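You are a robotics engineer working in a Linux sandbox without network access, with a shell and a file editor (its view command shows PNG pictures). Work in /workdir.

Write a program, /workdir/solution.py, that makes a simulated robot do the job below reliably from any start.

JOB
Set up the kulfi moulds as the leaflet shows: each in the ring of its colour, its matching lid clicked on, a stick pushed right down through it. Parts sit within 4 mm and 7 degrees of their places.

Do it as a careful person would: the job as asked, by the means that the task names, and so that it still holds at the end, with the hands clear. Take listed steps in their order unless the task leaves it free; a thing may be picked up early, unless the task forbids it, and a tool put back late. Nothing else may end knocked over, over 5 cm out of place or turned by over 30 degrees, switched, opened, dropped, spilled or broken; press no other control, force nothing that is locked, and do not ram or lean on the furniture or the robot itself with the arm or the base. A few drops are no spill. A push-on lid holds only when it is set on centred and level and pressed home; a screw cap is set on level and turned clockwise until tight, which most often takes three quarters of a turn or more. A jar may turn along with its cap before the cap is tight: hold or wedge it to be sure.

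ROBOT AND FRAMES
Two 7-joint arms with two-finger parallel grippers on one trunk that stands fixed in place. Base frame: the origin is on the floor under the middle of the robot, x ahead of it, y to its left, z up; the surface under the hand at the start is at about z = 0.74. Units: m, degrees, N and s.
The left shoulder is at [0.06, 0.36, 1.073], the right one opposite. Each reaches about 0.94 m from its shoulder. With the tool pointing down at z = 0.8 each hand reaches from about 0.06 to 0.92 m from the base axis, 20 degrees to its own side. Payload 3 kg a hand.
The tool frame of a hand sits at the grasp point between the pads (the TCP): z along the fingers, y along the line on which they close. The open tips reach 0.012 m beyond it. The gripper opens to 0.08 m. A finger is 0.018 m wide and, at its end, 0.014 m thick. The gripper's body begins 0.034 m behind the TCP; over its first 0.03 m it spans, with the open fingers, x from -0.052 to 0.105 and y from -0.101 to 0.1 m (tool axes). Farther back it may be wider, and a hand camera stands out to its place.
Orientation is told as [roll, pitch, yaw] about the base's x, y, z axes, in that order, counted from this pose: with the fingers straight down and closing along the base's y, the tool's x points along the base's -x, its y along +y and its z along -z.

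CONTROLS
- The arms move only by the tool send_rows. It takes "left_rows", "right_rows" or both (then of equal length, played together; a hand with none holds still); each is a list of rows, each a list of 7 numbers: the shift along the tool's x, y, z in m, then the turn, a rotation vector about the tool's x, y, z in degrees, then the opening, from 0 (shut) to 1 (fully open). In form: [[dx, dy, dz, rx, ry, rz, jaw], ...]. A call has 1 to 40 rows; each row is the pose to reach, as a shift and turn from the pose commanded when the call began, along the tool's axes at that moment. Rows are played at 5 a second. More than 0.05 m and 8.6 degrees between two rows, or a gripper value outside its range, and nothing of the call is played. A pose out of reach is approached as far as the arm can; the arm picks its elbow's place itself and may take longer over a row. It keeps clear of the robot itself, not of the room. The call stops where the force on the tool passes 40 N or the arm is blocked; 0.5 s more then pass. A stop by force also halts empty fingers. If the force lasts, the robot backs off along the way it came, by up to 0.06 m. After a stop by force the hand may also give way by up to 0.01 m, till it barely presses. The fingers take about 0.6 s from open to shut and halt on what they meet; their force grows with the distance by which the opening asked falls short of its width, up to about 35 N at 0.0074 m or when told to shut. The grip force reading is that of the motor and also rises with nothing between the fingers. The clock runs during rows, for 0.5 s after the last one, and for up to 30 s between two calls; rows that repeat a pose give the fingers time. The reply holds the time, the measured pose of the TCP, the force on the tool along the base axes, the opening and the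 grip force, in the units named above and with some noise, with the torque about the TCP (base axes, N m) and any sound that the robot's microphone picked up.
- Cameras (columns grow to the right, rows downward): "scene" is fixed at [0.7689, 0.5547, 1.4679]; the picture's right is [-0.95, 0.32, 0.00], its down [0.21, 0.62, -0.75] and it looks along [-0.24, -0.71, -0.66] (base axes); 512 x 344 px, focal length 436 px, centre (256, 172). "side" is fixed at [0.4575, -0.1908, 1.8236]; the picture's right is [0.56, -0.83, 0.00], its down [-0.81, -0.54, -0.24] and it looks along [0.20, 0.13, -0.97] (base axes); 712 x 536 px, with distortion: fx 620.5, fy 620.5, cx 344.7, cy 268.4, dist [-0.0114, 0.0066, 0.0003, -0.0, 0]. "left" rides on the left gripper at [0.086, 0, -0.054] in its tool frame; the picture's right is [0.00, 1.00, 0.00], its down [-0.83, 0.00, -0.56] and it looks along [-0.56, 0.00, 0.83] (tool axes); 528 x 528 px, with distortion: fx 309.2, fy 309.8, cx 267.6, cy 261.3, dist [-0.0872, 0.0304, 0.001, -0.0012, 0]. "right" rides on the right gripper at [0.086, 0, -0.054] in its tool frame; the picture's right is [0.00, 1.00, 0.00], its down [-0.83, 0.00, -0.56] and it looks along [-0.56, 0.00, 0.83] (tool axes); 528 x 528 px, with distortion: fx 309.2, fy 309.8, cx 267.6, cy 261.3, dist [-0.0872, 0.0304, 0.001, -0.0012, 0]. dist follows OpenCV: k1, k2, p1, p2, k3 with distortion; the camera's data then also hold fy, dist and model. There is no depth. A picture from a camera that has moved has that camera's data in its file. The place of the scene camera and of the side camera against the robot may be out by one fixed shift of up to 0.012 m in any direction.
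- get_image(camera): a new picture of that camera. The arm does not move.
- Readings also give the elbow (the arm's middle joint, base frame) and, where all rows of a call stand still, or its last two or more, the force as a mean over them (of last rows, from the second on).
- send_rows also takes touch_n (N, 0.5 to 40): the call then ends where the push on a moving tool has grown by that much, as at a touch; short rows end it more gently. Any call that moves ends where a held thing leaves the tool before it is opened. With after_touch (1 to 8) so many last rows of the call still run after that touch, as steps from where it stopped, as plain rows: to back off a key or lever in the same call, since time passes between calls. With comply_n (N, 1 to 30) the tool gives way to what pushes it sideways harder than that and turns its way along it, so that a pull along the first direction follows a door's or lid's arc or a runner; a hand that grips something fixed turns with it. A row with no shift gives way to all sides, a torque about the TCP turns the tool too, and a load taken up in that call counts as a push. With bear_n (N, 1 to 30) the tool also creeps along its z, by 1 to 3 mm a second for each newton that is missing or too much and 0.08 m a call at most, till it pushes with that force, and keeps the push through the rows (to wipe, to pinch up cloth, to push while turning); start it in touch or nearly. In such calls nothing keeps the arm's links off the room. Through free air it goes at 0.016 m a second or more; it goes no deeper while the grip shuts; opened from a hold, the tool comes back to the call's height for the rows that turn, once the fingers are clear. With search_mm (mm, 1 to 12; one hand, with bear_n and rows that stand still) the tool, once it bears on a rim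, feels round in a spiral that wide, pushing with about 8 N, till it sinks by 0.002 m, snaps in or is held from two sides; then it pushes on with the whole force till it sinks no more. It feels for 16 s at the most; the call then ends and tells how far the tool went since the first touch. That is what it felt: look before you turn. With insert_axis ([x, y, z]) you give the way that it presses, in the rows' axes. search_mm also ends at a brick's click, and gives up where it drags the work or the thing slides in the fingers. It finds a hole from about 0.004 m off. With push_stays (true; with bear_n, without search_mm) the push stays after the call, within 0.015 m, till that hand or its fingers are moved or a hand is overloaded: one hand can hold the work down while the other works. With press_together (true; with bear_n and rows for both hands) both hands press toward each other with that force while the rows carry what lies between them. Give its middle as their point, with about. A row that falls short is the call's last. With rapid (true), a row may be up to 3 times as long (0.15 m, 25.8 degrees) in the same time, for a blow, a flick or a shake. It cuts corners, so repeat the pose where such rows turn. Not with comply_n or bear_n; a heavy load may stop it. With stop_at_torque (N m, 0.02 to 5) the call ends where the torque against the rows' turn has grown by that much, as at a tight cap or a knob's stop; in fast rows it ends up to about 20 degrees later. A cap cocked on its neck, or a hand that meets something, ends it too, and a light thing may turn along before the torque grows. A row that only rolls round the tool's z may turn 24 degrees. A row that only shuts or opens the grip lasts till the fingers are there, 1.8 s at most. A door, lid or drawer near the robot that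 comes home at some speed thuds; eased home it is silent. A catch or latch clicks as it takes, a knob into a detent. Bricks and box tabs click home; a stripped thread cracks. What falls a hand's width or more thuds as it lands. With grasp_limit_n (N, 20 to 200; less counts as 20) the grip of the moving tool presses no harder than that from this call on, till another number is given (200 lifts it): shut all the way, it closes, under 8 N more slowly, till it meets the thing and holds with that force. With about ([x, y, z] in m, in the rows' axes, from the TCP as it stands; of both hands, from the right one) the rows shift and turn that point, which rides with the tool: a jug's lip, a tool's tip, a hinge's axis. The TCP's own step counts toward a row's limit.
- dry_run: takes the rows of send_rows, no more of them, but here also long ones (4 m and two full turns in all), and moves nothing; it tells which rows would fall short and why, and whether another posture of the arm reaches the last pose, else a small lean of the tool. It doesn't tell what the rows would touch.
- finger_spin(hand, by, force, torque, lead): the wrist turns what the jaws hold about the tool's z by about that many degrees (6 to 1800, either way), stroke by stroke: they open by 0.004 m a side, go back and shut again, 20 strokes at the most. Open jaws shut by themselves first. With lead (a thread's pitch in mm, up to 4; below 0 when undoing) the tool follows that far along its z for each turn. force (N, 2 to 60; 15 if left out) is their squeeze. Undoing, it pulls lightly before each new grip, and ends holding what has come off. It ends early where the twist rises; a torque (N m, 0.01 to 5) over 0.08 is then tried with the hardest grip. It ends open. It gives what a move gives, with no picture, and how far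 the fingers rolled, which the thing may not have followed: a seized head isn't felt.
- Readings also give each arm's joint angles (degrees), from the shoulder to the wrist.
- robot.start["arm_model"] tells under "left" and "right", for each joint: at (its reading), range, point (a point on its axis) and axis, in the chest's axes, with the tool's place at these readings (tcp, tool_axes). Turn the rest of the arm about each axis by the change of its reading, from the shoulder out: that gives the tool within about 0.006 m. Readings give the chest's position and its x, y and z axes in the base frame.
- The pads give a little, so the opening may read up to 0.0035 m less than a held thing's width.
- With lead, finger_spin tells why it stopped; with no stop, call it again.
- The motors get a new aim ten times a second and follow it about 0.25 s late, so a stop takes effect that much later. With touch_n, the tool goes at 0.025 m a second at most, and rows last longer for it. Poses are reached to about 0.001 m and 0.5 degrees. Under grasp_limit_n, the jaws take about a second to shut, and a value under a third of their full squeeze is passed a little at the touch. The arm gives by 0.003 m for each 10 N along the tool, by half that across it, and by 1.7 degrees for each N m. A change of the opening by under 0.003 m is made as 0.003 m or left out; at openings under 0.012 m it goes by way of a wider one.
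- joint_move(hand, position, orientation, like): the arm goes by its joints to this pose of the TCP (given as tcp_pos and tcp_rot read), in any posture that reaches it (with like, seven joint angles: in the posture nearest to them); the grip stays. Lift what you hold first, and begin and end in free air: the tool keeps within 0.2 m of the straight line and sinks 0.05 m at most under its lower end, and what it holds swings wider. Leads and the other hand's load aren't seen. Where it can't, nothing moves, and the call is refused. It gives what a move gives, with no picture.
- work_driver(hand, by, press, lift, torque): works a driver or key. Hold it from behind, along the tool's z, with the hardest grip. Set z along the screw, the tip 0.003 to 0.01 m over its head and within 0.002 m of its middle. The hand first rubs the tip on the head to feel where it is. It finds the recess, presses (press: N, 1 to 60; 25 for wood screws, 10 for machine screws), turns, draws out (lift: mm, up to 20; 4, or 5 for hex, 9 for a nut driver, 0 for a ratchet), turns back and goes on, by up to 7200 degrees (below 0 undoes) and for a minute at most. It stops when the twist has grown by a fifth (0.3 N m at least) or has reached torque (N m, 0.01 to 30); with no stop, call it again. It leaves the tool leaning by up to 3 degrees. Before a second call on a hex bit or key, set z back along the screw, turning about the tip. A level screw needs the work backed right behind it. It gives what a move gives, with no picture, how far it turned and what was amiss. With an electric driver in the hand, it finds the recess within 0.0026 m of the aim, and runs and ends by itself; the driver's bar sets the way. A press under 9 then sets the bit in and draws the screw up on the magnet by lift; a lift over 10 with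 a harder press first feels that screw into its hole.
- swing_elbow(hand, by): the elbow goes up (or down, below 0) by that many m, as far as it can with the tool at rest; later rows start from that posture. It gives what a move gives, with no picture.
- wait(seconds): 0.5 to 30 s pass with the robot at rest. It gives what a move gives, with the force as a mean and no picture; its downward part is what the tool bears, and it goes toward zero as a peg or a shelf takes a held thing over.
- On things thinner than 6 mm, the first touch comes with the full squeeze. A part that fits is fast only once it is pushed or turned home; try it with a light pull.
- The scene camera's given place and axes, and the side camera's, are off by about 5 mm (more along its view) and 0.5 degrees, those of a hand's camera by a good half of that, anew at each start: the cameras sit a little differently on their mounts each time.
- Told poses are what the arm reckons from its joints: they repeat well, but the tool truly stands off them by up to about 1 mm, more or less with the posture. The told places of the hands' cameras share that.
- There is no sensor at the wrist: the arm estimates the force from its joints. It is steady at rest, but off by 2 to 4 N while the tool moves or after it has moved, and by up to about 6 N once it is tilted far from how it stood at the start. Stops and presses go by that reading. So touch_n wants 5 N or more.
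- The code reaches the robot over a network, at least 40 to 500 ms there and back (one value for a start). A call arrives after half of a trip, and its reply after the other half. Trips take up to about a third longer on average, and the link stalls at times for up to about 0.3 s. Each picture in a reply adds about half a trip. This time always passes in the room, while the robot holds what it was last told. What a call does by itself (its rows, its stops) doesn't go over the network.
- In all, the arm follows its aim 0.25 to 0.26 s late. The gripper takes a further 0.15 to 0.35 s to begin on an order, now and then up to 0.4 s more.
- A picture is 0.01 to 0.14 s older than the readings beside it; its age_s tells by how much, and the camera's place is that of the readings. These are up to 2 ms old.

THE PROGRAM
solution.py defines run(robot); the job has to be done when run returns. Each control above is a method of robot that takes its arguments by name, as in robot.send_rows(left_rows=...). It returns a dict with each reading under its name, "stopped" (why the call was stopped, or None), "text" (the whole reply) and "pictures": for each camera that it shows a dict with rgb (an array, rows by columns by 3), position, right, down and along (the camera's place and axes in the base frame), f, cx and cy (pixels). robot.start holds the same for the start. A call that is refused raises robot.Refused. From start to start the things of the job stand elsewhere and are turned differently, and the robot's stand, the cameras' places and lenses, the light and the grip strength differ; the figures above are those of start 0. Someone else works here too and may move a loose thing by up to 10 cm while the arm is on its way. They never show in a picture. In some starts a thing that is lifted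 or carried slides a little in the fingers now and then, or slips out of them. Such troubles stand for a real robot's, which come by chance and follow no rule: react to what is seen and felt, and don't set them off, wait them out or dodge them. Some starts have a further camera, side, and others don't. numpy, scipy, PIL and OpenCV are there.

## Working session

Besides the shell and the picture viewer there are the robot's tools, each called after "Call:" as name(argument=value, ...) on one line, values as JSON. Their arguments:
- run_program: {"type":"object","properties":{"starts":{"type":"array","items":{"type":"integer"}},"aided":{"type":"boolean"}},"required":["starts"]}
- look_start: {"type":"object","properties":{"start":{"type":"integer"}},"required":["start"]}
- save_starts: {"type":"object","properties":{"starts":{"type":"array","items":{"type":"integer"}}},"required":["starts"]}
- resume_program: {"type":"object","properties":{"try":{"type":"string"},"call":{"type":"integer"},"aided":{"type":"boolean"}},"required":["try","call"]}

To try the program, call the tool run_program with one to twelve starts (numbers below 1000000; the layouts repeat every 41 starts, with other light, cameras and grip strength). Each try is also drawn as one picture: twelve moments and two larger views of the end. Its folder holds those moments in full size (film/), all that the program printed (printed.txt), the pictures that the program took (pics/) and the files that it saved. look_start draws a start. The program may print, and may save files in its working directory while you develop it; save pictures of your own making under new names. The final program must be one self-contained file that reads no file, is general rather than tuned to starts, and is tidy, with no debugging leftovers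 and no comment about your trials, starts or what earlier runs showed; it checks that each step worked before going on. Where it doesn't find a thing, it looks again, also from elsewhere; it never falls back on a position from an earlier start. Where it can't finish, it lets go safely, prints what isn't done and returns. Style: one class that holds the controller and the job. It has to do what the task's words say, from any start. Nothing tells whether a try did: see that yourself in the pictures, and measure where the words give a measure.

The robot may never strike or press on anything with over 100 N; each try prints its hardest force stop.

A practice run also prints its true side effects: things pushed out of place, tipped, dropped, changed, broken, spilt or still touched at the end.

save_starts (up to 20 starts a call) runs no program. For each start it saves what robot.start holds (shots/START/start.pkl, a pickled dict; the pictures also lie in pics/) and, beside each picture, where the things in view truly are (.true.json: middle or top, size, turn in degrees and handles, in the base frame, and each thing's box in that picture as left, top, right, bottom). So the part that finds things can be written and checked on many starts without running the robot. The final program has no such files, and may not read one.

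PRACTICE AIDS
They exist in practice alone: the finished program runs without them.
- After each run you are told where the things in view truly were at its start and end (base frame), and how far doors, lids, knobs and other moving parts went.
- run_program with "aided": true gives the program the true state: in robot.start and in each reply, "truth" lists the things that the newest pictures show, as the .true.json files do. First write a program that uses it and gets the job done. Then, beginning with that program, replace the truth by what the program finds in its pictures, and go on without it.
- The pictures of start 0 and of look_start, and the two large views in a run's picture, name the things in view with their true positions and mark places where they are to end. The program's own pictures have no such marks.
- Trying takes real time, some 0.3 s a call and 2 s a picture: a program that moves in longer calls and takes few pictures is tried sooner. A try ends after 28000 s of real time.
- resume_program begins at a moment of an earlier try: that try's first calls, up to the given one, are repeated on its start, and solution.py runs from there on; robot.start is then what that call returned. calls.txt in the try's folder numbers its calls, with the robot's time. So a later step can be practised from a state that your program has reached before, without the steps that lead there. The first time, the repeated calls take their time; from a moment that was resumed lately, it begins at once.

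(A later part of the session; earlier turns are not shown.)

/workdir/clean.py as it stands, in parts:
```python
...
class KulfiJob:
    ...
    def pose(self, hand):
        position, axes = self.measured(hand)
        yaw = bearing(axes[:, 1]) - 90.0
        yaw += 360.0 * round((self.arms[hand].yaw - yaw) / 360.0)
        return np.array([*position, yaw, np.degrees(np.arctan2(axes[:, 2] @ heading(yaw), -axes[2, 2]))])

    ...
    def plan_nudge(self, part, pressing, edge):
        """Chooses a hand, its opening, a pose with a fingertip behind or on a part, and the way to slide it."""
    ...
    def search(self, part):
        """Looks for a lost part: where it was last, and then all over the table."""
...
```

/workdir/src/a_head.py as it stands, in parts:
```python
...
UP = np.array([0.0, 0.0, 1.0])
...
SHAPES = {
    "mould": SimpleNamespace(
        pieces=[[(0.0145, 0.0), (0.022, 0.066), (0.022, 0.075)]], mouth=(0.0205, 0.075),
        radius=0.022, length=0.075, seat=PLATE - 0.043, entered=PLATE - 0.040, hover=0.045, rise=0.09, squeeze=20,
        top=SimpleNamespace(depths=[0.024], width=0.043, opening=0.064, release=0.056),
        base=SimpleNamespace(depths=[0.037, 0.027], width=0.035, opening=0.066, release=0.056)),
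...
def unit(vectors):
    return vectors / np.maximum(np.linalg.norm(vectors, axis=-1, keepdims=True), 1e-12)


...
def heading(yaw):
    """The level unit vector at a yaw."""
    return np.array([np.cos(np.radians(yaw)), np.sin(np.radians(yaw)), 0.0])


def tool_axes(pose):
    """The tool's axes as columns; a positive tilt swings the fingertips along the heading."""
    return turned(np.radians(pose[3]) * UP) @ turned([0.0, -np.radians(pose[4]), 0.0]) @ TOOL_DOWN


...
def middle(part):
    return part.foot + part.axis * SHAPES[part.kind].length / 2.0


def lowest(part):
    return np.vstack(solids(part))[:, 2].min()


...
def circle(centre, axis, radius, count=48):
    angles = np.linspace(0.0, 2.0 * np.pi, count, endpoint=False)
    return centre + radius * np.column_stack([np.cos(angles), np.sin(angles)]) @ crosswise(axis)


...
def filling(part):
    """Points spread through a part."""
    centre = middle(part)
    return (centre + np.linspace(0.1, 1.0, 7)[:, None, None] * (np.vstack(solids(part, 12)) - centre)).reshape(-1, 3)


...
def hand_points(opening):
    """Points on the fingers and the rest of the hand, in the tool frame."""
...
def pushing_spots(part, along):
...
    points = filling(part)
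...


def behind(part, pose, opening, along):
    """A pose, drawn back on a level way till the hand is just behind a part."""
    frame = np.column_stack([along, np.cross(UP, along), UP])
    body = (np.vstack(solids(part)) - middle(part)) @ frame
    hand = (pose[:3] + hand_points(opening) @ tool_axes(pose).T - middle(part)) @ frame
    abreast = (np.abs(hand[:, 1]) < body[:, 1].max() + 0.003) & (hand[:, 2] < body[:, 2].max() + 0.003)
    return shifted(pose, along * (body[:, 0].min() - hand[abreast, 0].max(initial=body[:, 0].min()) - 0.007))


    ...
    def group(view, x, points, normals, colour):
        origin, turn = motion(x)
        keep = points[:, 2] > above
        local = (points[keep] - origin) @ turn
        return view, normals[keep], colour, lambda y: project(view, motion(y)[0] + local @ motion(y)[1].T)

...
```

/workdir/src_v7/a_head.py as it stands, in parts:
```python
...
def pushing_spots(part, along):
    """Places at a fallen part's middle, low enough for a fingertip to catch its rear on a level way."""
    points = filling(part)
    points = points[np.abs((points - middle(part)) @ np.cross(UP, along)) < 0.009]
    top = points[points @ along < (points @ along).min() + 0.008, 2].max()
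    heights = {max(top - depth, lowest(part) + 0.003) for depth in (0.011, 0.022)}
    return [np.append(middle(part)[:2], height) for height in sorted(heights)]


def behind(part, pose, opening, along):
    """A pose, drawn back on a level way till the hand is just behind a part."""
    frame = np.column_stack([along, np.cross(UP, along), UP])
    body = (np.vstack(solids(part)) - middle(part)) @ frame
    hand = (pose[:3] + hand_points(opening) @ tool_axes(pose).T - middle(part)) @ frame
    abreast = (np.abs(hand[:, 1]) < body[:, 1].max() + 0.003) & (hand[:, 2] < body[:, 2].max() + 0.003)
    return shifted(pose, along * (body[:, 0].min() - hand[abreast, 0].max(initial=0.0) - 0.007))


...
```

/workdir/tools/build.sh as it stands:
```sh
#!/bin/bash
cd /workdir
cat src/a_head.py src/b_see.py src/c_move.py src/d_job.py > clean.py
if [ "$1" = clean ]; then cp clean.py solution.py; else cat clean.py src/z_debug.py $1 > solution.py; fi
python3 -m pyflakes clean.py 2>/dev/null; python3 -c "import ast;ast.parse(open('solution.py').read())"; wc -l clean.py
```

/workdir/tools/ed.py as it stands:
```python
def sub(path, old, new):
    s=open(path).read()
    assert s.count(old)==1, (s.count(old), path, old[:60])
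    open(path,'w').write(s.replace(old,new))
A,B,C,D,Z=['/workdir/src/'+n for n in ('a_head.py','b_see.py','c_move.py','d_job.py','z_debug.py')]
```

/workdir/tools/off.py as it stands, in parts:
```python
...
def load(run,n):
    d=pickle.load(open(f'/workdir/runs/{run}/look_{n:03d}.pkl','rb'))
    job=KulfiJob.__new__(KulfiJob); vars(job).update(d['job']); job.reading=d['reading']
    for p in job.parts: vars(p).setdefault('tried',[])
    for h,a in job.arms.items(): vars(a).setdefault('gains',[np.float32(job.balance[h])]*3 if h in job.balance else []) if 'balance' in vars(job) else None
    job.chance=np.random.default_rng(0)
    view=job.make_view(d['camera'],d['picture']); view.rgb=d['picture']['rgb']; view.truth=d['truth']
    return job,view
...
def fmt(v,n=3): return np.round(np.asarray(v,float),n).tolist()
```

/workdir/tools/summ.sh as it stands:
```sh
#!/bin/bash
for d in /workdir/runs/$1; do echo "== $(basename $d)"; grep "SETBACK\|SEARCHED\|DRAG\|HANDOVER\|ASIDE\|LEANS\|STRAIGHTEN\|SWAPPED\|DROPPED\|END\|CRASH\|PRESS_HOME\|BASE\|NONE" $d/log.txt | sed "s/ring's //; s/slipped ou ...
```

```bash
cd /workdir; tools/summ.sh '026_*' 220 | grep -v "PLAN.*NONE\|slipped\|HANDOVER\|DRAG.*None" | sed 's/true tilt.*\((.*\)/\1/; s/ loose//' | cut -c1-175
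```

```text
== 026_start13
 525.0 DROPPED yellow stick [0.7698, -0.045, 0.9962, 45.9239, 13.8]
SEARCHED yellow stick [0.7538, -0.0465, 0.7874] lean 54 az 168 err [-0.2, -0.5, 0.4] true tilt 54 13s
PLAN yellow stick right BASE depth 0.07 aside 0.0 yaw 178 tilt 7 pitch 60   9.3s
ASIDE yellow stick
SEARCHED yellow stick [0.4739, -0.1267, 0.7439] lean 90 az 120 err [-0.1, 0.3, 1.9] true tilt 90 10s
PLAN yellow stick right BASE depth 0.07 aside 0.0 yaw -60 tilt 0 pitch 90 rev  1.0s
 859.6 END [] 1692s real
== 026_start19
SEARCHED green mould [0.6497, 0.2881, 0.7676] lean 87 az 60 err [-0.3, 0.1, 0.6] true tilt 86 14s
PLAN green mould left BASE depth 0.037 aside 0.0 yaw 60 tilt 0 pitch 87   0.3s
 683.9 DROPPED purple stick [0.6859, -0.0776, 0.9941, 41.6005, -0.3]
SEARCHED purple stick [0.7114, -0.0805, 0.7821] lean 57 az -153 err [4.4, 2.5, -2.9] true tilt 57 12s
PLAN purple stick right BASE depth 0.07 aside -0.011 yaw 187 tilt 14 pitch 69   4.9s
LEANS support 0.72 ["yellow mould set [0.6514, -0.0604, 0.7962] lean 24 az 129 err [0.4, 0.6, 1.2] true tilt 24", "yellow ring's lid set [0.6408, -0.0474, 0.8335] lean 24 az 1
STRAIGHTEN yellow stick
 931.9 END [] 1797s real
== 026_start25
SEARCHED pink mould [0.5642, 0.4352, 0.7597] lean 85 az 137 err [0.2, -0.8, 0.7] true tilt 84 48s
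PLAN pink mould left BASE depth 0.037 aside 0.0 yaw 107 tilt 0 pitch 84   0.4s
SEARCHED yellow lid [0.7738, -0.1515, 0.7627] lean 1 az -66 err [-0.2, -0.5, 1.7] true tilt 0 12s
 714.6 DROPPED pink stick [0.7373, 0.0238, 1.0267, -45.6711, 13.7004]
SEARCHED pink stick [0.7509, 0.0276, 0.7892] lean 51 az -172 err [-0.1, -0.4, 0.2] true tilt 52 13s
PLAN pink stick left BASE depth 0.083 aside 0.0 yaw -2 tilt 0 pitch 129 rev  4.8s
 878.6 END [] 1755s real
== 026_start29
 478.4 DROPPED yellow stick [0.7205, -0.1456, 0.9924, 42.2998, 0.1]
SEARCHED yellow stick [0.7029, -0.1421, 0.7886] lean 53 az 174 err [-0.1, -0.1, 0.6] true tilt 53 11s
PLAN yellow stick right BASE depth 0.07 aside 0.0 yaw 174 tilt 7 pitch 60   6.6s
ASIDE yellow stick
SEARCHED yellow stick [0.6875, -0.1538, 0.7506] lean 90 az 90 err [36.5, 23.2, -69.4] true tilt 0 158s
SWAPPED yellow stick
 727.5 DROPPED red stick [0.6809, -0.0522, 0.9981, 34.9, 0.2]
SEARCHED red stick [0.7264, 0.0052, 0.7528] lean 93 az 92 err [0.4, 0.2, 1.8] true tilt 90 12s
PLAN red stick left BASE depth 0.04 aside 0.0 yaw -88 tilt 7 pitch 94 rev  1.3s
 834.4 DROPPED purple stick [0.721, -0.0811, 1.0246, 42.9, 0.3]
SEARCHED purple stick [0.708, -0.0835, 0.7947] lean 43 az -151 err [0.0, -0.5, -0.3] true tilt 44 12s
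PLAN purple stick right BASE depth 0.055 aside 0.011 yaw -1 tilt -7 pitch 134 rev  2.6s
DRAG push 0.0 blue stick [0.6875, -0.1538, 0.7506] lean 90 az 90 err [36.5, 23.2, -69.4] ('right', 0.08, [0.694, -0.279, 0.763, -10.0, -7.0], [0.0, 0.03, 0.0]) 14.4s
SEARCHED blue stick [0.6875, -0.0725, 0.75] lean 90 az -90 err [37.5, -31.5, -70.0] true tilt 180 23s
1018.8 SETBACK no hand can get at the blue stick
SEARCHED blue stick [0.7546, -0.0547, 0.7539] lean 90 az -90 err [104.6, -13.7, -66.1] true tilt 180 13s
DRAG push 0.0 blue stick [0.7546, -0.0547, 0.7539] lean 90 az -90 err [104.6, -13.7, -66.1] ('right', 0.08, [0.811, -0.163, 0.766, 0.0, 0.0], [-0.01, 0.028, -0.0]) 7.3s
SEARCHED blue stick lost [0.5787, -0.4716, 0.7484] lean 90 az -0 err [-3.3, -294.6, -71.6] true tilt 179 241s
1316.8 SETBACK the blue stick was not found
SEARCHED blue stick lost [0.6119, 0.0016, 0.7549] lean 88 az 1 err [-38.1, 42.6, -65.1] true tilt 180 221s
1499.3 SETBACK the blue stick was not found
SEARCHED blue stick [0.4261, -0.1094, 0.7427] lean 90 az 124 err [0.1, -0.4, 0.7] true tilt 90 47s
PLAN blue stick right BASE depth 0.07 aside 0.0 yaw 124 tilt 0 pitch 90   1.3s
SEARCHED blue stick [0.4463, -0.0521, 0.7426] lean 90 az 106 err [-0.7, -0.1, 0.6] true tilt 90 12s
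PLAN blue stick right BASE depth 0.07 aside -0.011 yaw -54 tilt 0 pitch 90 rev  1.6s
1682.5 END [] 3001s real
== 026_start3
SEARCHED pink mould [0.57, 0.1694, 0.7683] lean 84 az -88 err [-0.0, 0.4, 0.3] true tilt 84 29s
PLAN pink mould left BASE depth 0.037 aside 0.0 yaw -88 tilt 0 pitch 84   0.2s
 526.9 DROPPED green stick [0.6506, -0.1275, 1.0001, 20.0003, 0.2]
SEARCHED green stick [0.7195, -0.1438, 0.7523] lean 91 az 121 err [-0.5, 1.2, 1.3] true tilt 90 41s
SWAPPED green stick
 618.9 DROPPED yellow stick [0.6499, -0.0594, 1.0013, 29.8014, -0.4]
SEARCHED yellow stick [0.7035, -0.0009, 0.7518] lean 87 az -88 err [0.5, 1.1, 0.8] true tilt 90 34s
SWAPPED yellow stick
 759.2 DROPPED purple stick [0.6969, -0.0219, 1.0236, -27.8, -0.3]
SEARCHED purple stick [0.7036, -0.0208, 0.7882] lean 54 az -165 err [-0.4, 0.2, 1.2] true tilt 54 11s
PLAN purple stick left BASE depth 0.07 aside 0.0 yaw -175 tilt 14 pitch 68   4.0s
DRAG push 0.0 pink stick [0.7035, -0.0009, 0.7518] lean 87 az -88 err [0.5, 1.1, 0.8] ('left', 0.08, [0.668, 0.116, 0.763, -140.0, 14.0], [0.011, -0.028, 0.0]) 22.0s
SEARCHED pink stick lost [0.5806, -0.4174, 0.7429] lean 90 az -0 err [-1.4, -290.4, -77.1] true tilt 1 228s
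1088.1 SETBACK the pink stick was not found
SEARCHED pink stick [0.7814, -0.0026, 0.7757] lean 89 az -90 err [84.4, 10.4, 24.7] true tilt 90 162s
PLAN pink stick left BASE depth 0.04 aside -0.022 yaw -110 tilt 0 pitch 89   4.0s
1241.4 SETBACK the fingers did not close on the pink stick
SEARCHED pink stick lost [0.5802, -0.4212, 0.7482] lean 91 az -180 err [2.2, -294.2, -71.8] true tilt 1 212s
1414.7 SETBACK the pink stick was not found
SEARCHED pink stick [0.6849, -0.0426, 0.7549] lean 90 az -89 err [-6.1, -31.6, 3.9] true tilt 90 168s
DRAG push -0.0075 pink stick [0.6849, -0.0426, 0.7549] lean 90 az -89 err [-6.1, -31.6, 3.9] ('left', 0.08, [0.716, 0.079, 0.765, -180.0, 14.0], [-0.004, -0.03, 0.0]) 14.8s
SEARCHED pink stick lost [0.6946, -0.2886, 0.8369] lean 58 az -130 err [47.6, -162.6, 16.9] true tilt 0 223s
1776.2 SETBACK the pink stick was not found
PLAN blue stick right BASE depth 0.04843646362758791 aside -0.022 yaw 91 tilt 25 pitch 116   7.4s
1815.5 SETBACK the fingers did not close on the blue stick
SEARCHED blue stick [0.7293, -0.1376, 0.7465] lean 82 az 114 err [2.3, -0.6, -4.5] true tilt 90 14s
DRAG push 0.0 blue stick [0.7293, -0.1376, 0.7465] lean 82 az 114 err [2.3, -0.6, -4.5] ('right', 0.08, [0.778, -0.258, 0.75, 30.0, 0.0], [-0.012, 0.027, 0.0]) 13.0s
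SEARCHED blue stick [0.7272, -0.1362, 0.7499] lean 87 az -69 err [0.2, 0.8, -1.1] true tilt 90 15s
DRAG push 0.0 blue stick [0.7272, -0.1362, 0.7499] lean 87 az -69 err [0.2, 0.8, -1.1] ('right', 0.0, [0.722, -0.055, 0.76, 180.0, 14.0], [0.0, -0.03, 0.0]) 3.5s
SEARCHED blue stick [0.727, -0.1371, 0.7502] lean 89 az 111 err [1.0, -0.1, -0.8] true tilt 90 15s
DRAG push 0.0 blue stick [0.727, -0.1371, 0.7502] lean 89 az 111 err [1.0, -0.1, -0.8] ('right', 0.0, [0.722, -0.056, 0.763, 180.0, 14.0], [0.001, -0.03, -0.0]) 4.9s
SEARCHED blue stick [0.7287, -0.1376, 0.7442] lean 88 az 112 err [2.7, 1.4, -6.8] true tilt 90 12s
DRAG push 0.0 blue stick [0.7287, -0.1376, 0.7442] lean 88 az 112 err [2.7, 1.4, -6.8] ('right', 0.0, [0.722, -0.056, 0.756, 180.0, 14.0], [0.002, -0.06, -0.0]) 3.1s
SEARCHED blue stick [0.7268, -0.1386, 0.7533] lean 92 az -68 err [0.8, 0.4, 2.3] true tilt 90 14s
DRAG push 0.0 blue stick [0.7268, -0.1386, 0.7533] lean 92 az -68 err [0.8, 0.4, 2.3] ('right', 0.08, [0.727, -0.016, 0.764, 190.0, 7.0], [0.001, -0.03, 0.0]) 5.6s
SEARCHED blue stick [0.7268, -0.1382, 0.7487] lean 87 az -69 err [0.8, 0.8, -2.3] true tilt 90 14s
DRAG push 0.0 blue stick [0.7268, -0.1382, 0.7487] lean 87 az -69 err [0.8, 0.8, -2.3] ('right', 0.0, [0.722, -0.057, 0.759, 180.0, 14.0], [0.0, -0.03, 0.0]) 5.4s
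SEARCHED blue stick [0.7282, -0.1396, 0.7462] lean 82 az 113 err [2.2, 0.4, -4.8] true tilt 90 12s
DRAG push 0.0 blue stick [0.7282, -0.1396, 0.7462] lean 82 az 113 err [2.2, 0.4, -4.8] ('right', 0.0, [0.72, -0.053, 0.753, 180.0, 14.0], [0.003, -0.06, -0.0]) 12.1s
2200.8 END CUTOFF ["pink stick", "blue ring's stick"]
== 026_start7
 463.4 DROPPED green stick [0.7071, -0.0435, 0.9944, 40.1, 0.0]
SEARCHED green stick [0.7205, 0.0185, 0.7525] lean 89 az -87 err [-0.5, -0.5, 1.5] true tilt 90 21s
SWAPPED green stick
 666.6 DROPPED pink stick [0.6887, 0.0971, 0.994, -24.199, -0.2]
SEARCHED pink stick [0.7049, 0.0371, 0.7505] lean 85 az -92 err [-0.1, -1.9, -0.5] true tilt 90 9s
DRAG press 0.0 pink stick [0.7049, 0.0371, 0.7505] lean 85 az -92 err [-0.1, -1.9, -0.5] ('left', 0.08, [0.713, 0.14, 0.762, -190.0, 21.0], [0.005, 0.15, -0.0]) 8.2s
SEARCHED pink stick [0.6181, -0.0713, 0.7572] lean 90 az 180 err [-31.9, -44.3, -62.8] true tilt 0 102s
DRAG press 0.0075 pink stick [0.6181, -0.0713, 0.7572] lean 90 az 180 err [-31.9, -44.3, -62.8] ('left', 0.08, [0.552, -0.083, 0.767, -90.0, -28.0], [-0.021, -0.021, 0.0]) 12.
SEARCHED pink stick lost [0.7646, -0.3188, 0.7457] lean 92 az 1 err [114.6, -291.8, -74.3] true tilt 0 211s
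1042.1 SETBACK the pink stick was not found
SEARCHED pink stick lost [0.623, 0.1483, 0.7497] lean 87 az 2 err [-28.0, 39.3, -70.3] true tilt 0 224s
1232.9 SETBACK the pink stick was not found
DRAG push 0.0 blue stick [0.7205, 0.0185, 0.7525] lean 89 az -87 err [-0.5, -0.5, 1.5] ('right', 0.0, [0.721, -0.066, 0.765, 180.0, 14.0], [-0.002, 0.03, -0.0]) 1.8s
SEARCHED blue stick [0.7206, 0.041, 0.7513] lean 88 az -88 err [-0.4, 0.0, 0.3] true tilt 90 12s
DRAG push 0.0 blue stick [0.7206, 0.041, 0.7513] lean 88 az -88 err [-0.4, 0.0, 0.3] ('right', 0.08, [0.723, -0.083, 0.763, 180.0, 14.0], [-0.003, 0.06, -0.0]) 1.6s
SEARCHED blue stick [0.7219, 0.0983, 0.7518] lean 88 az -90 err [-0.1, 0.3, 0.8] true tilt 90 14s
DRAG push 0.0 blue stick [0.7219, 0.0983, 0.7518] lean 88 az -90 err [-0.1, 0.3, 0.8] ('left', 0.0, [0.732, 0.014, 0.762, -180.0, 7.0], [-0.004, 0.03, -0.0]) 4.0s
SEARCHED blue stick [0.721, 0.1221, 0.7524] lean 88 az -90 err [0.0, -0.9, 1.4] true tilt 90 13s
PLAN blue stick left BASE depth 0.025 aside 0.0 yaw -80 tilt 21 pitch 109   4.9s
1442.8 DROPPED blue stick [0.6715, 0.1331, 0.9345, -81.8, 27.8]
SEARCHED blue stick [0.6791, 0.0872, 0.8004] lean 90 az 95 err [0.1, -0.8, 1.4] true tilt 90 13s
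PLAN blue stick left BASE depth 0.01751042930170734 aside 0.022 yaw -103 tilt 7 pitch 97 rev  13.9s
1504.3 SETBACK the fingers did not close on the blue stick
SEARCHED blue stick [0.7261, 0.0809, 0.7514] lean 91 az -82 err [1.1, -1.1, 0.4] true tilt 90 13s
DRAG push 0.0 blue stick [0.7261, 0.0809, 0.7514] lean 91 az -82 err [1.1, -1.1, 0.4] ('right', 0.08, [0.735, -0.043, 0.763, 180.0, 7.0], [-0.009, 0.059, -0.0]) 1.7s
1554.5 SETBACK the arm fell short
DRAG push 0.0 blue stick [0.7261, 0.0809, 0.7514] lean 91 az -82 err [1.1, -1.1, 0.4] ('right', 0.08, [0.735, -0.043, 0.763, 180.0, 7.0], [-0.009, 0.059, -0.0]) 1.6s
SEARCHED blue stick [0.7209, 0.1321, 0.7518] lean 88 az -80 err [0.9, -0.9, 0.8] true tilt 90 22s
PLAN blue stick left BASE depth 0.025 aside 0.0 yaw -90 tilt 21 pitch 109   2.1s
SEARCHED pink stick [0.5185, -0.0425, 0.7444] lean 88 az -90 err [-64.5, -14.5, -75.6] true tilt 0 51s
PLAN pink stick right BASE depth 0.025 aside 0.0 yaw 80 tilt 14 pitch 106 rev  2.5s
1789.8 SETBACK the fingers did not close on the pink stick
SEARCHED pink stick [0.7809, 0.0939, 0.7763] lean 90 az -90 err [85.9, 53.9, 25.3] true tilt 90 70s
PLAN pink stick left BASE depth 0.04 aside -0.022 yaw -110 tilt 0 pitch 90   3.3s
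1877.3 SETBACK the fingers did not close on the pink stick
SEARCHED pink stick [0.779, 0.0968, 0.7695] lean 90 az -90 err [87.0, 54.8, 18.5] true tilt 90 12s
PLAN pink stick left BASE depth 0.055 aside -0.022 yaw -110 tilt 14 pitch 104   5.0s
SEARCHED pink stick [0.7784, 0.0916, 0.7746] lean 88 az -90 err [86.4, 49.6, 23.6] true tilt 90 36s
PLAN pink stick left BASE depth 0.07 aside 0.022 yaw 60 tilt -14 pitch 79 rev  5.0s
1952.4 SETBACK the fingers did not close on the pink stick
SEARCHED pink stick lost [0.6615, -0.3158, 0.746] lean 88 az -178 err [16.5, -290.8, -74.0] true tilt 0 194s
2126.8 SETBACK the pink stick was not found
2203.5 END CUTOFF ["pink stick"]
SEARCHED pink stick lost [0.6108, -0.0684, 0.7519] lean 91 az 1 err [32.8, -41.4, -68.1] true tilt 0 70s
```

```bash
cd /workdir; python3 - <<'EOF'
exec(open('tools/ed.py').read())
sub(A,'''    """Places at a fallen part's middle, low enough for a fingertip to catch its rear on a level way."""
    points = filling(part)
    points = points[np.abs((points - middle(part)) @ np.cross(UP, along)) < 0.009]
    top = points[points @ along < (points @ along).min() + 0.008, 2].max()
    heights = {max(top - depth, lowest(part) + 0.003) for depth in (0.011, 0.022)}
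    return [np.append(middle(part)[:2], height) for height in sorted(heights)]
''','''    """Places at which a fingertip catches the rear of a fallen part on a level way."""
    points = filling(part)
    rear = points[points @ along < (points @ along).min() + 0.015]
    heights = {max(rear[:, 2].max() - depth, lowest(part) + 0.003) for depth in (0.011, 0.022)}
    return [np.append(rear[:, :2].mean(axis=0), height) for height in sorted(heights)]
''')
sub(A,'''hand[abreast, 0].max(initial=0.0) - 0.007))''','''hand[abreast, 0].max(initial=body[:, 0].min()) - 0.007))''')
EOF
tools/build.sh clean; awk 'length>120{print FILENAME":"FNR": "length}' src/[a-d]_*.py
cat > tools/t_push2.py <<'EOF'
exec(open('/workdir/tools/off.py').read())
import re
from multiprocessing import Pool
cases=[]
for run in ('026_start3','026_start7','025_start30','025_start18','023_start5'):
    L=open(f'/workdir/runs/{run}/log.txt').read().split('\n'); last=None; mine=[]
    for i,l in enumerate(L):
        if l.startswith('DRAG') and 'None' not in l:
            m=re.search(r"(\w+ ring's \w+) loose \[(.*?)\] lean (\d+) az (-?\d+) err \[(.*?)\]",l)
            n=[int(x.split()[2]) for x in L[i:] if ' look ' in x][:1]
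            if m and n and np.linalg.norm(eval(m.group(5)))<4: mine.append((run,n[0],m.group(1),eval(m.group(2)),float(m.group(3)),float(m.group(4))))
    cases+=mine[1:4]
def one(c):
    run,n,name,mid,ln,az=c
    job,view=load(run,n)
    part=[p for p in job.parts if p.name==name][0]
    part.axis=np.sin(np.radians(ln))*heading(az)+np.cos(np.radians(ln))*UP; part.foot=np.array(mid)-part.axis*SHAPES[part.kind].length/2; part.state='loose'; part.tried=[]
    p=next(filter(None,(job.plan_nudge(part,*m) for m in itertools.product((False,True),(0.0,0.0075,-0.0075)))),None)
    if not p: return f'{run} {n} none'
    body=part.foot+0; pts=np.vstack([circle(part.foot+h*part.axis,part.axis,np.interp(h,*np.array(SHAPES[part.kind].pieces[0]).T[::-1]),16) for h in np.linspace(0,SHAPES[part.kind].length,40)])
    from scipy.spatial import cKDTree
    T=cKDTree(pts); H=p.pose[:3]+hand_points(p.opening)@tool_axes(p.pose).T
    d=[T.query(H+s*unit(p.way))[0].min() for s in np.arange(0,0.04,0.001)]
    first=next((k for k,x in enumerate(d) if x<0.0028),None)
    return f"{run} {n} {part.kind} az {az} press={p.pressing} way {fmt(p.way[:2])} start gap {d[0]*1000:.1f} mm, contact after {first} mm"
with Pool(2) as P:
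    for r in P.imap(one,cases): print(r,flush=True)
EOF
OMP_NUM_THREADS=1 timeout 560 python3 tools/t_push2.py
```

```text
1934 clean.py
026_start3 356 stick az -69.0 press=False way [-0.007, 0.029] start gap 7.2 mm, contact after 5 mm
026_start3 359 stick az 111.0 press=False way [-0.007, 0.029] start gap 7.2 mm, contact after 5 mm
026_start3 365 stick az -68.0 press=False way [-0.007, 0.029] start gap 7.0 mm, contact after 5 mm
026_start7 231 stick az -87.0 press=False way [-0.002, 0.03] start gap 7.0 mm, contact after 5 mm
026_start7 234 stick az -88.0 press=False way [-0.002, 0.06] start gap 7.2 mm, contact after 5 mm
026_start7 237 stick az -90.0 press=False way [-0.004, 0.03] start gap 7.1 mm, contact after 5 mm
025_start30 75 mould az -161.0 press=False way [0.053, 0.027] start gap 10.5 mm, contact after 17 mm
025_start30 78 mould az -166.0 press=False way [-0.149, -0.016] start gap 10.9 mm, contact after 9 mm
025_start30 81 mould az -161.0 press=False way [-0.142, -0.049] start gap 10.2 mm, contact after 14 mm
025_start18 22 mould az -80.0 press=False way [-0.005, 0.15] start gap 10.4 mm, contact after 9 mm
025_start18 25 mould az -83.0 press=False way [0.002, 0.1] start gap 10.9 mm, contact after 9 mm
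023_start5 24 mould az -16.0 press=False way [-0.149, 0.021] start gap 11.1 mm, contact after 10 mm
023_start5 27 mould az -5.0 press=False way [-0.146, 0.034] start gap 10.2 mm, contact after 9 mm
023_start5 30 mould az 3.0 press=False way [-0.149, 0.013] start gap 15.8 mm, contact after 22 mm
```

```bash
cd /workdir; ls; wc -l solution.py; md5sum solution.py clean.py; sed -n 1,120p solution.py
```

```text
clean.py
pics
runs
shots
solution.py
solution_dbg_016.py
src
src_v1
src_v2
src_v3
src_v4
src_v5
src_v6
src_v7
start0
tools
view
1934 solution.py
57581cc8bba4c1a81c4843e2af5eb34c  solution.py
57581cc8bba4c1a81c4843e2af5eb34c  clean.py
"""Sets up the kulfi moulds: moulds into their rings, lids clicked on, sticks pushed down.

Parts are found by fitting their outlines to the hand cameras' pictures. A hand pose is
[x, y, z, yaw, tilt]: the fingers always close along a level line, and a tilt about that line
extends the reach. Lengths are in metres and angles in degrees.
"""
import contextlib
import functools
import itertools
from types import SimpleNamespace

import cv2
import numpy as np
from scipy.optimize import linear_sum_assignment
from scipy.spatial.transform import Rotation

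HANDS = ("left", "right")
UP = np.array([0.0, 0.0, 1.0])
TOOL_DOWN = np.diag([-1.0, 1.0, -1.0])

TABLE = 0.74
BOARD = TABLE + 0.009
PLATE = BOARD + 0.049
WORK_SPACE = np.array([[0.28, -0.80, TABLE - 0.012], [1.00, 0.80, PLATE + 0.11]])

# The leaflet fills the far row of rings and then the near one, each from right to left.
RING_PITCH, RING_RADIUS = 0.068, 0.031
RING_SLOTS = RING_PITCH * np.array([[row, column] for row in (0.5, -0.5) for column in (-1, 0, 1)])
RACK_HALF_SIZE = (0.071, 0.109)
FLOOR = [0.0, 0.0, 0.0, 2.0, 2.0, 0.0, 0.0]

# pieces: convex solids of revolution as (radius, height) profiles; mouth: the opening's edge;
# seat: the foot's height in the rack, and entered: one that it only gets under if it is in its
# opening; hover: the foot's height over that opening for the first look, and rise: the hand's way
# down from there. A part is held by its top end, or by its base when it has fallen over.
# depths: how far the fingers may cover it from that end; width: its width there;
# opening, release: the fingers' opening for taking it and for letting go.
SHAPES = {
    "mould": SimpleNamespace(
        pieces=[[(0.0145, 0.0), (0.022, 0.066), (0.022, 0.075)]], mouth=(0.0205, 0.075),
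        radius=0.022, length=0.075, seat=PLATE - 0.043, entered=PLATE - 0.040, hover=0.045, rise=0.09, squeeze=20,
        top=SimpleNamespace(depths=[0.024], width=0.043, opening=0.064, release=0.056),
        base=SimpleNamespace(depths=[0.037, 0.027], width=0.035, opening=0.066, release=0.056)),
    "lid": SimpleNamespace(
        pieces=[[(0.025, 0.0), (0.025, 0.0105), (0.024, 0.0118)], [(0.007, 0.0118), (0.007, 0.0253)]],
        mouth=(0.005, 0.0253),
        radius=0.025, length=0.0253, seat=PLATE + 0.0228, entered=PLATE + 0.0275, hover=0.065, rise=0.075, squeeze=200,
        top=SimpleNamespace(depths=[0.0115, 0.006], width=0.014, opening=0.036, release=0.030),
        base=SimpleNamespace(depths=[0.009], width=0.049, opening=0.070, release=0.066)),
    "stick": SimpleNamespace(
        pieces=[[(0.0025, 0.0), (0.0025, 0.125)]], mouth=None,
        radius=0.0025, length=0.125, seat=PLATE - 0.040, entered=PLATE + 0.046, hover=0.045, rise=0.135, squeeze=200,
        top=SimpleNamespace(depths=[0.027], width=0.005, opening=0.022, release=0.020),
        base=SimpleNamespace(depths=[0.07, 0.055, 0.083, 0.04, 0.025], width=0.005, opening=0.022, release=0.022)),
}
HOLDER_HEIGHT = 0.025

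# The gripper's body, cable box, camera, camera bracket and wrist as (low, high) boxes in the tool frame.
HAND_BOXES = np.array([[(-0.024, -0.103, -0.100), (0.024, 0.103, -0.034)],
                       [(-0.054, -0.020, -0.090), (-0.025, 0.020, -0.042)],
                       [(0.068, -0.022, -0.085), (0.110, 0.022, -0.044)],
                       [(0.025, -0.008, -0.070), (0.070, 0.008, -0.062)],
                       [(-0.090, -0.090, -0.115), (0.090, 0.090, -0.115)]])
FULL_OPENING = 0.08
FINGERTIP = 0.012
ARM_GIVE = 0.0005
SPARE_REACH = 0.007
TRAVEL_GAP, LEAST_GAP = 0.018, 0.002
HOVER, LOW_HOVER = 0.10, 0.04
MEETING_POINT = np.array([0.47, 0.0, 0.95])
YAWS = np.arange(-240.0, 241.0, 10.0)
TILTS = (0.0, 7.0, -7.0, 14.0, -14.0, 21.0, -21.0, 28.0, -28.0)
SEARCH_OFFSETS = [(0.0, 0.0)] + [(x, y) for x in (0.12, -0.10) for y in (-0.5, -0.25, 0.0, 0.25, 0.5)]
HAND_OVER_PITCH = 56.0
HAND_OVER_COST, DETOUR_COST = 6.0, 12.0
MAX_STEPS = 24
SEAT_TOLERANCE, ASKEW = 0.0075, 3.5

# Hue range and least saturation, after balancing the picture on the wooden board.
HUES = {"purple": (-100, -38, 0.2), "pink": (-30, 14, 0.17), "red": (-6, 18, 0.35),
        "yellow": (37, 58, 0.57), "green": (85, 150, 0.17), "blue": (205, 245, 0.25),
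        "bamboo": (24, 46, 0.36)}
COLOURS = [colour for colour in HUES if colour != "bamboo"]
WOOD_RGB, BODY_RGB = np.float32([[1.26, 1.0, 0.70], [1.04, 1.0, 0.97]])


def changed(thing, **fields):
    """A copy of a namespace with some fields replaced."""
    return SimpleNamespace(**{**vars(thing), **fields})


def other_hand(hand):
    return HANDS[1 - HANDS.index(hand)]


def unit(vectors):
    return vectors / np.maximum(np.linalg.norm(vectors, axis=-1, keepdims=True), 1e-12)


def turned(rotation_vector):
    return cv2.Rodrigues(np.asarray(rotation_vector, float))[0]


def heading(yaw):
    """The level unit vector at a yaw."""
    return np.array([np.cos(np.radians(yaw)), np.sin(np.radians(yaw)), 0.0])


def tool_axes(pose):
    """The tool's axes as columns; a positive tilt swings the fingertips along the heading."""
    return turned(np.radians(pose[3]) * UP) @ turned([0.0, -np.radians(pose[4]), 0.0]) @ TOOL_DOWN


def shifted(pose, vector):
    return pose + np.append(vector, [0.0, 0.0])


def bearing(vector):
    return np.degrees(np.arctan2(vector[1], vector[0]))
```

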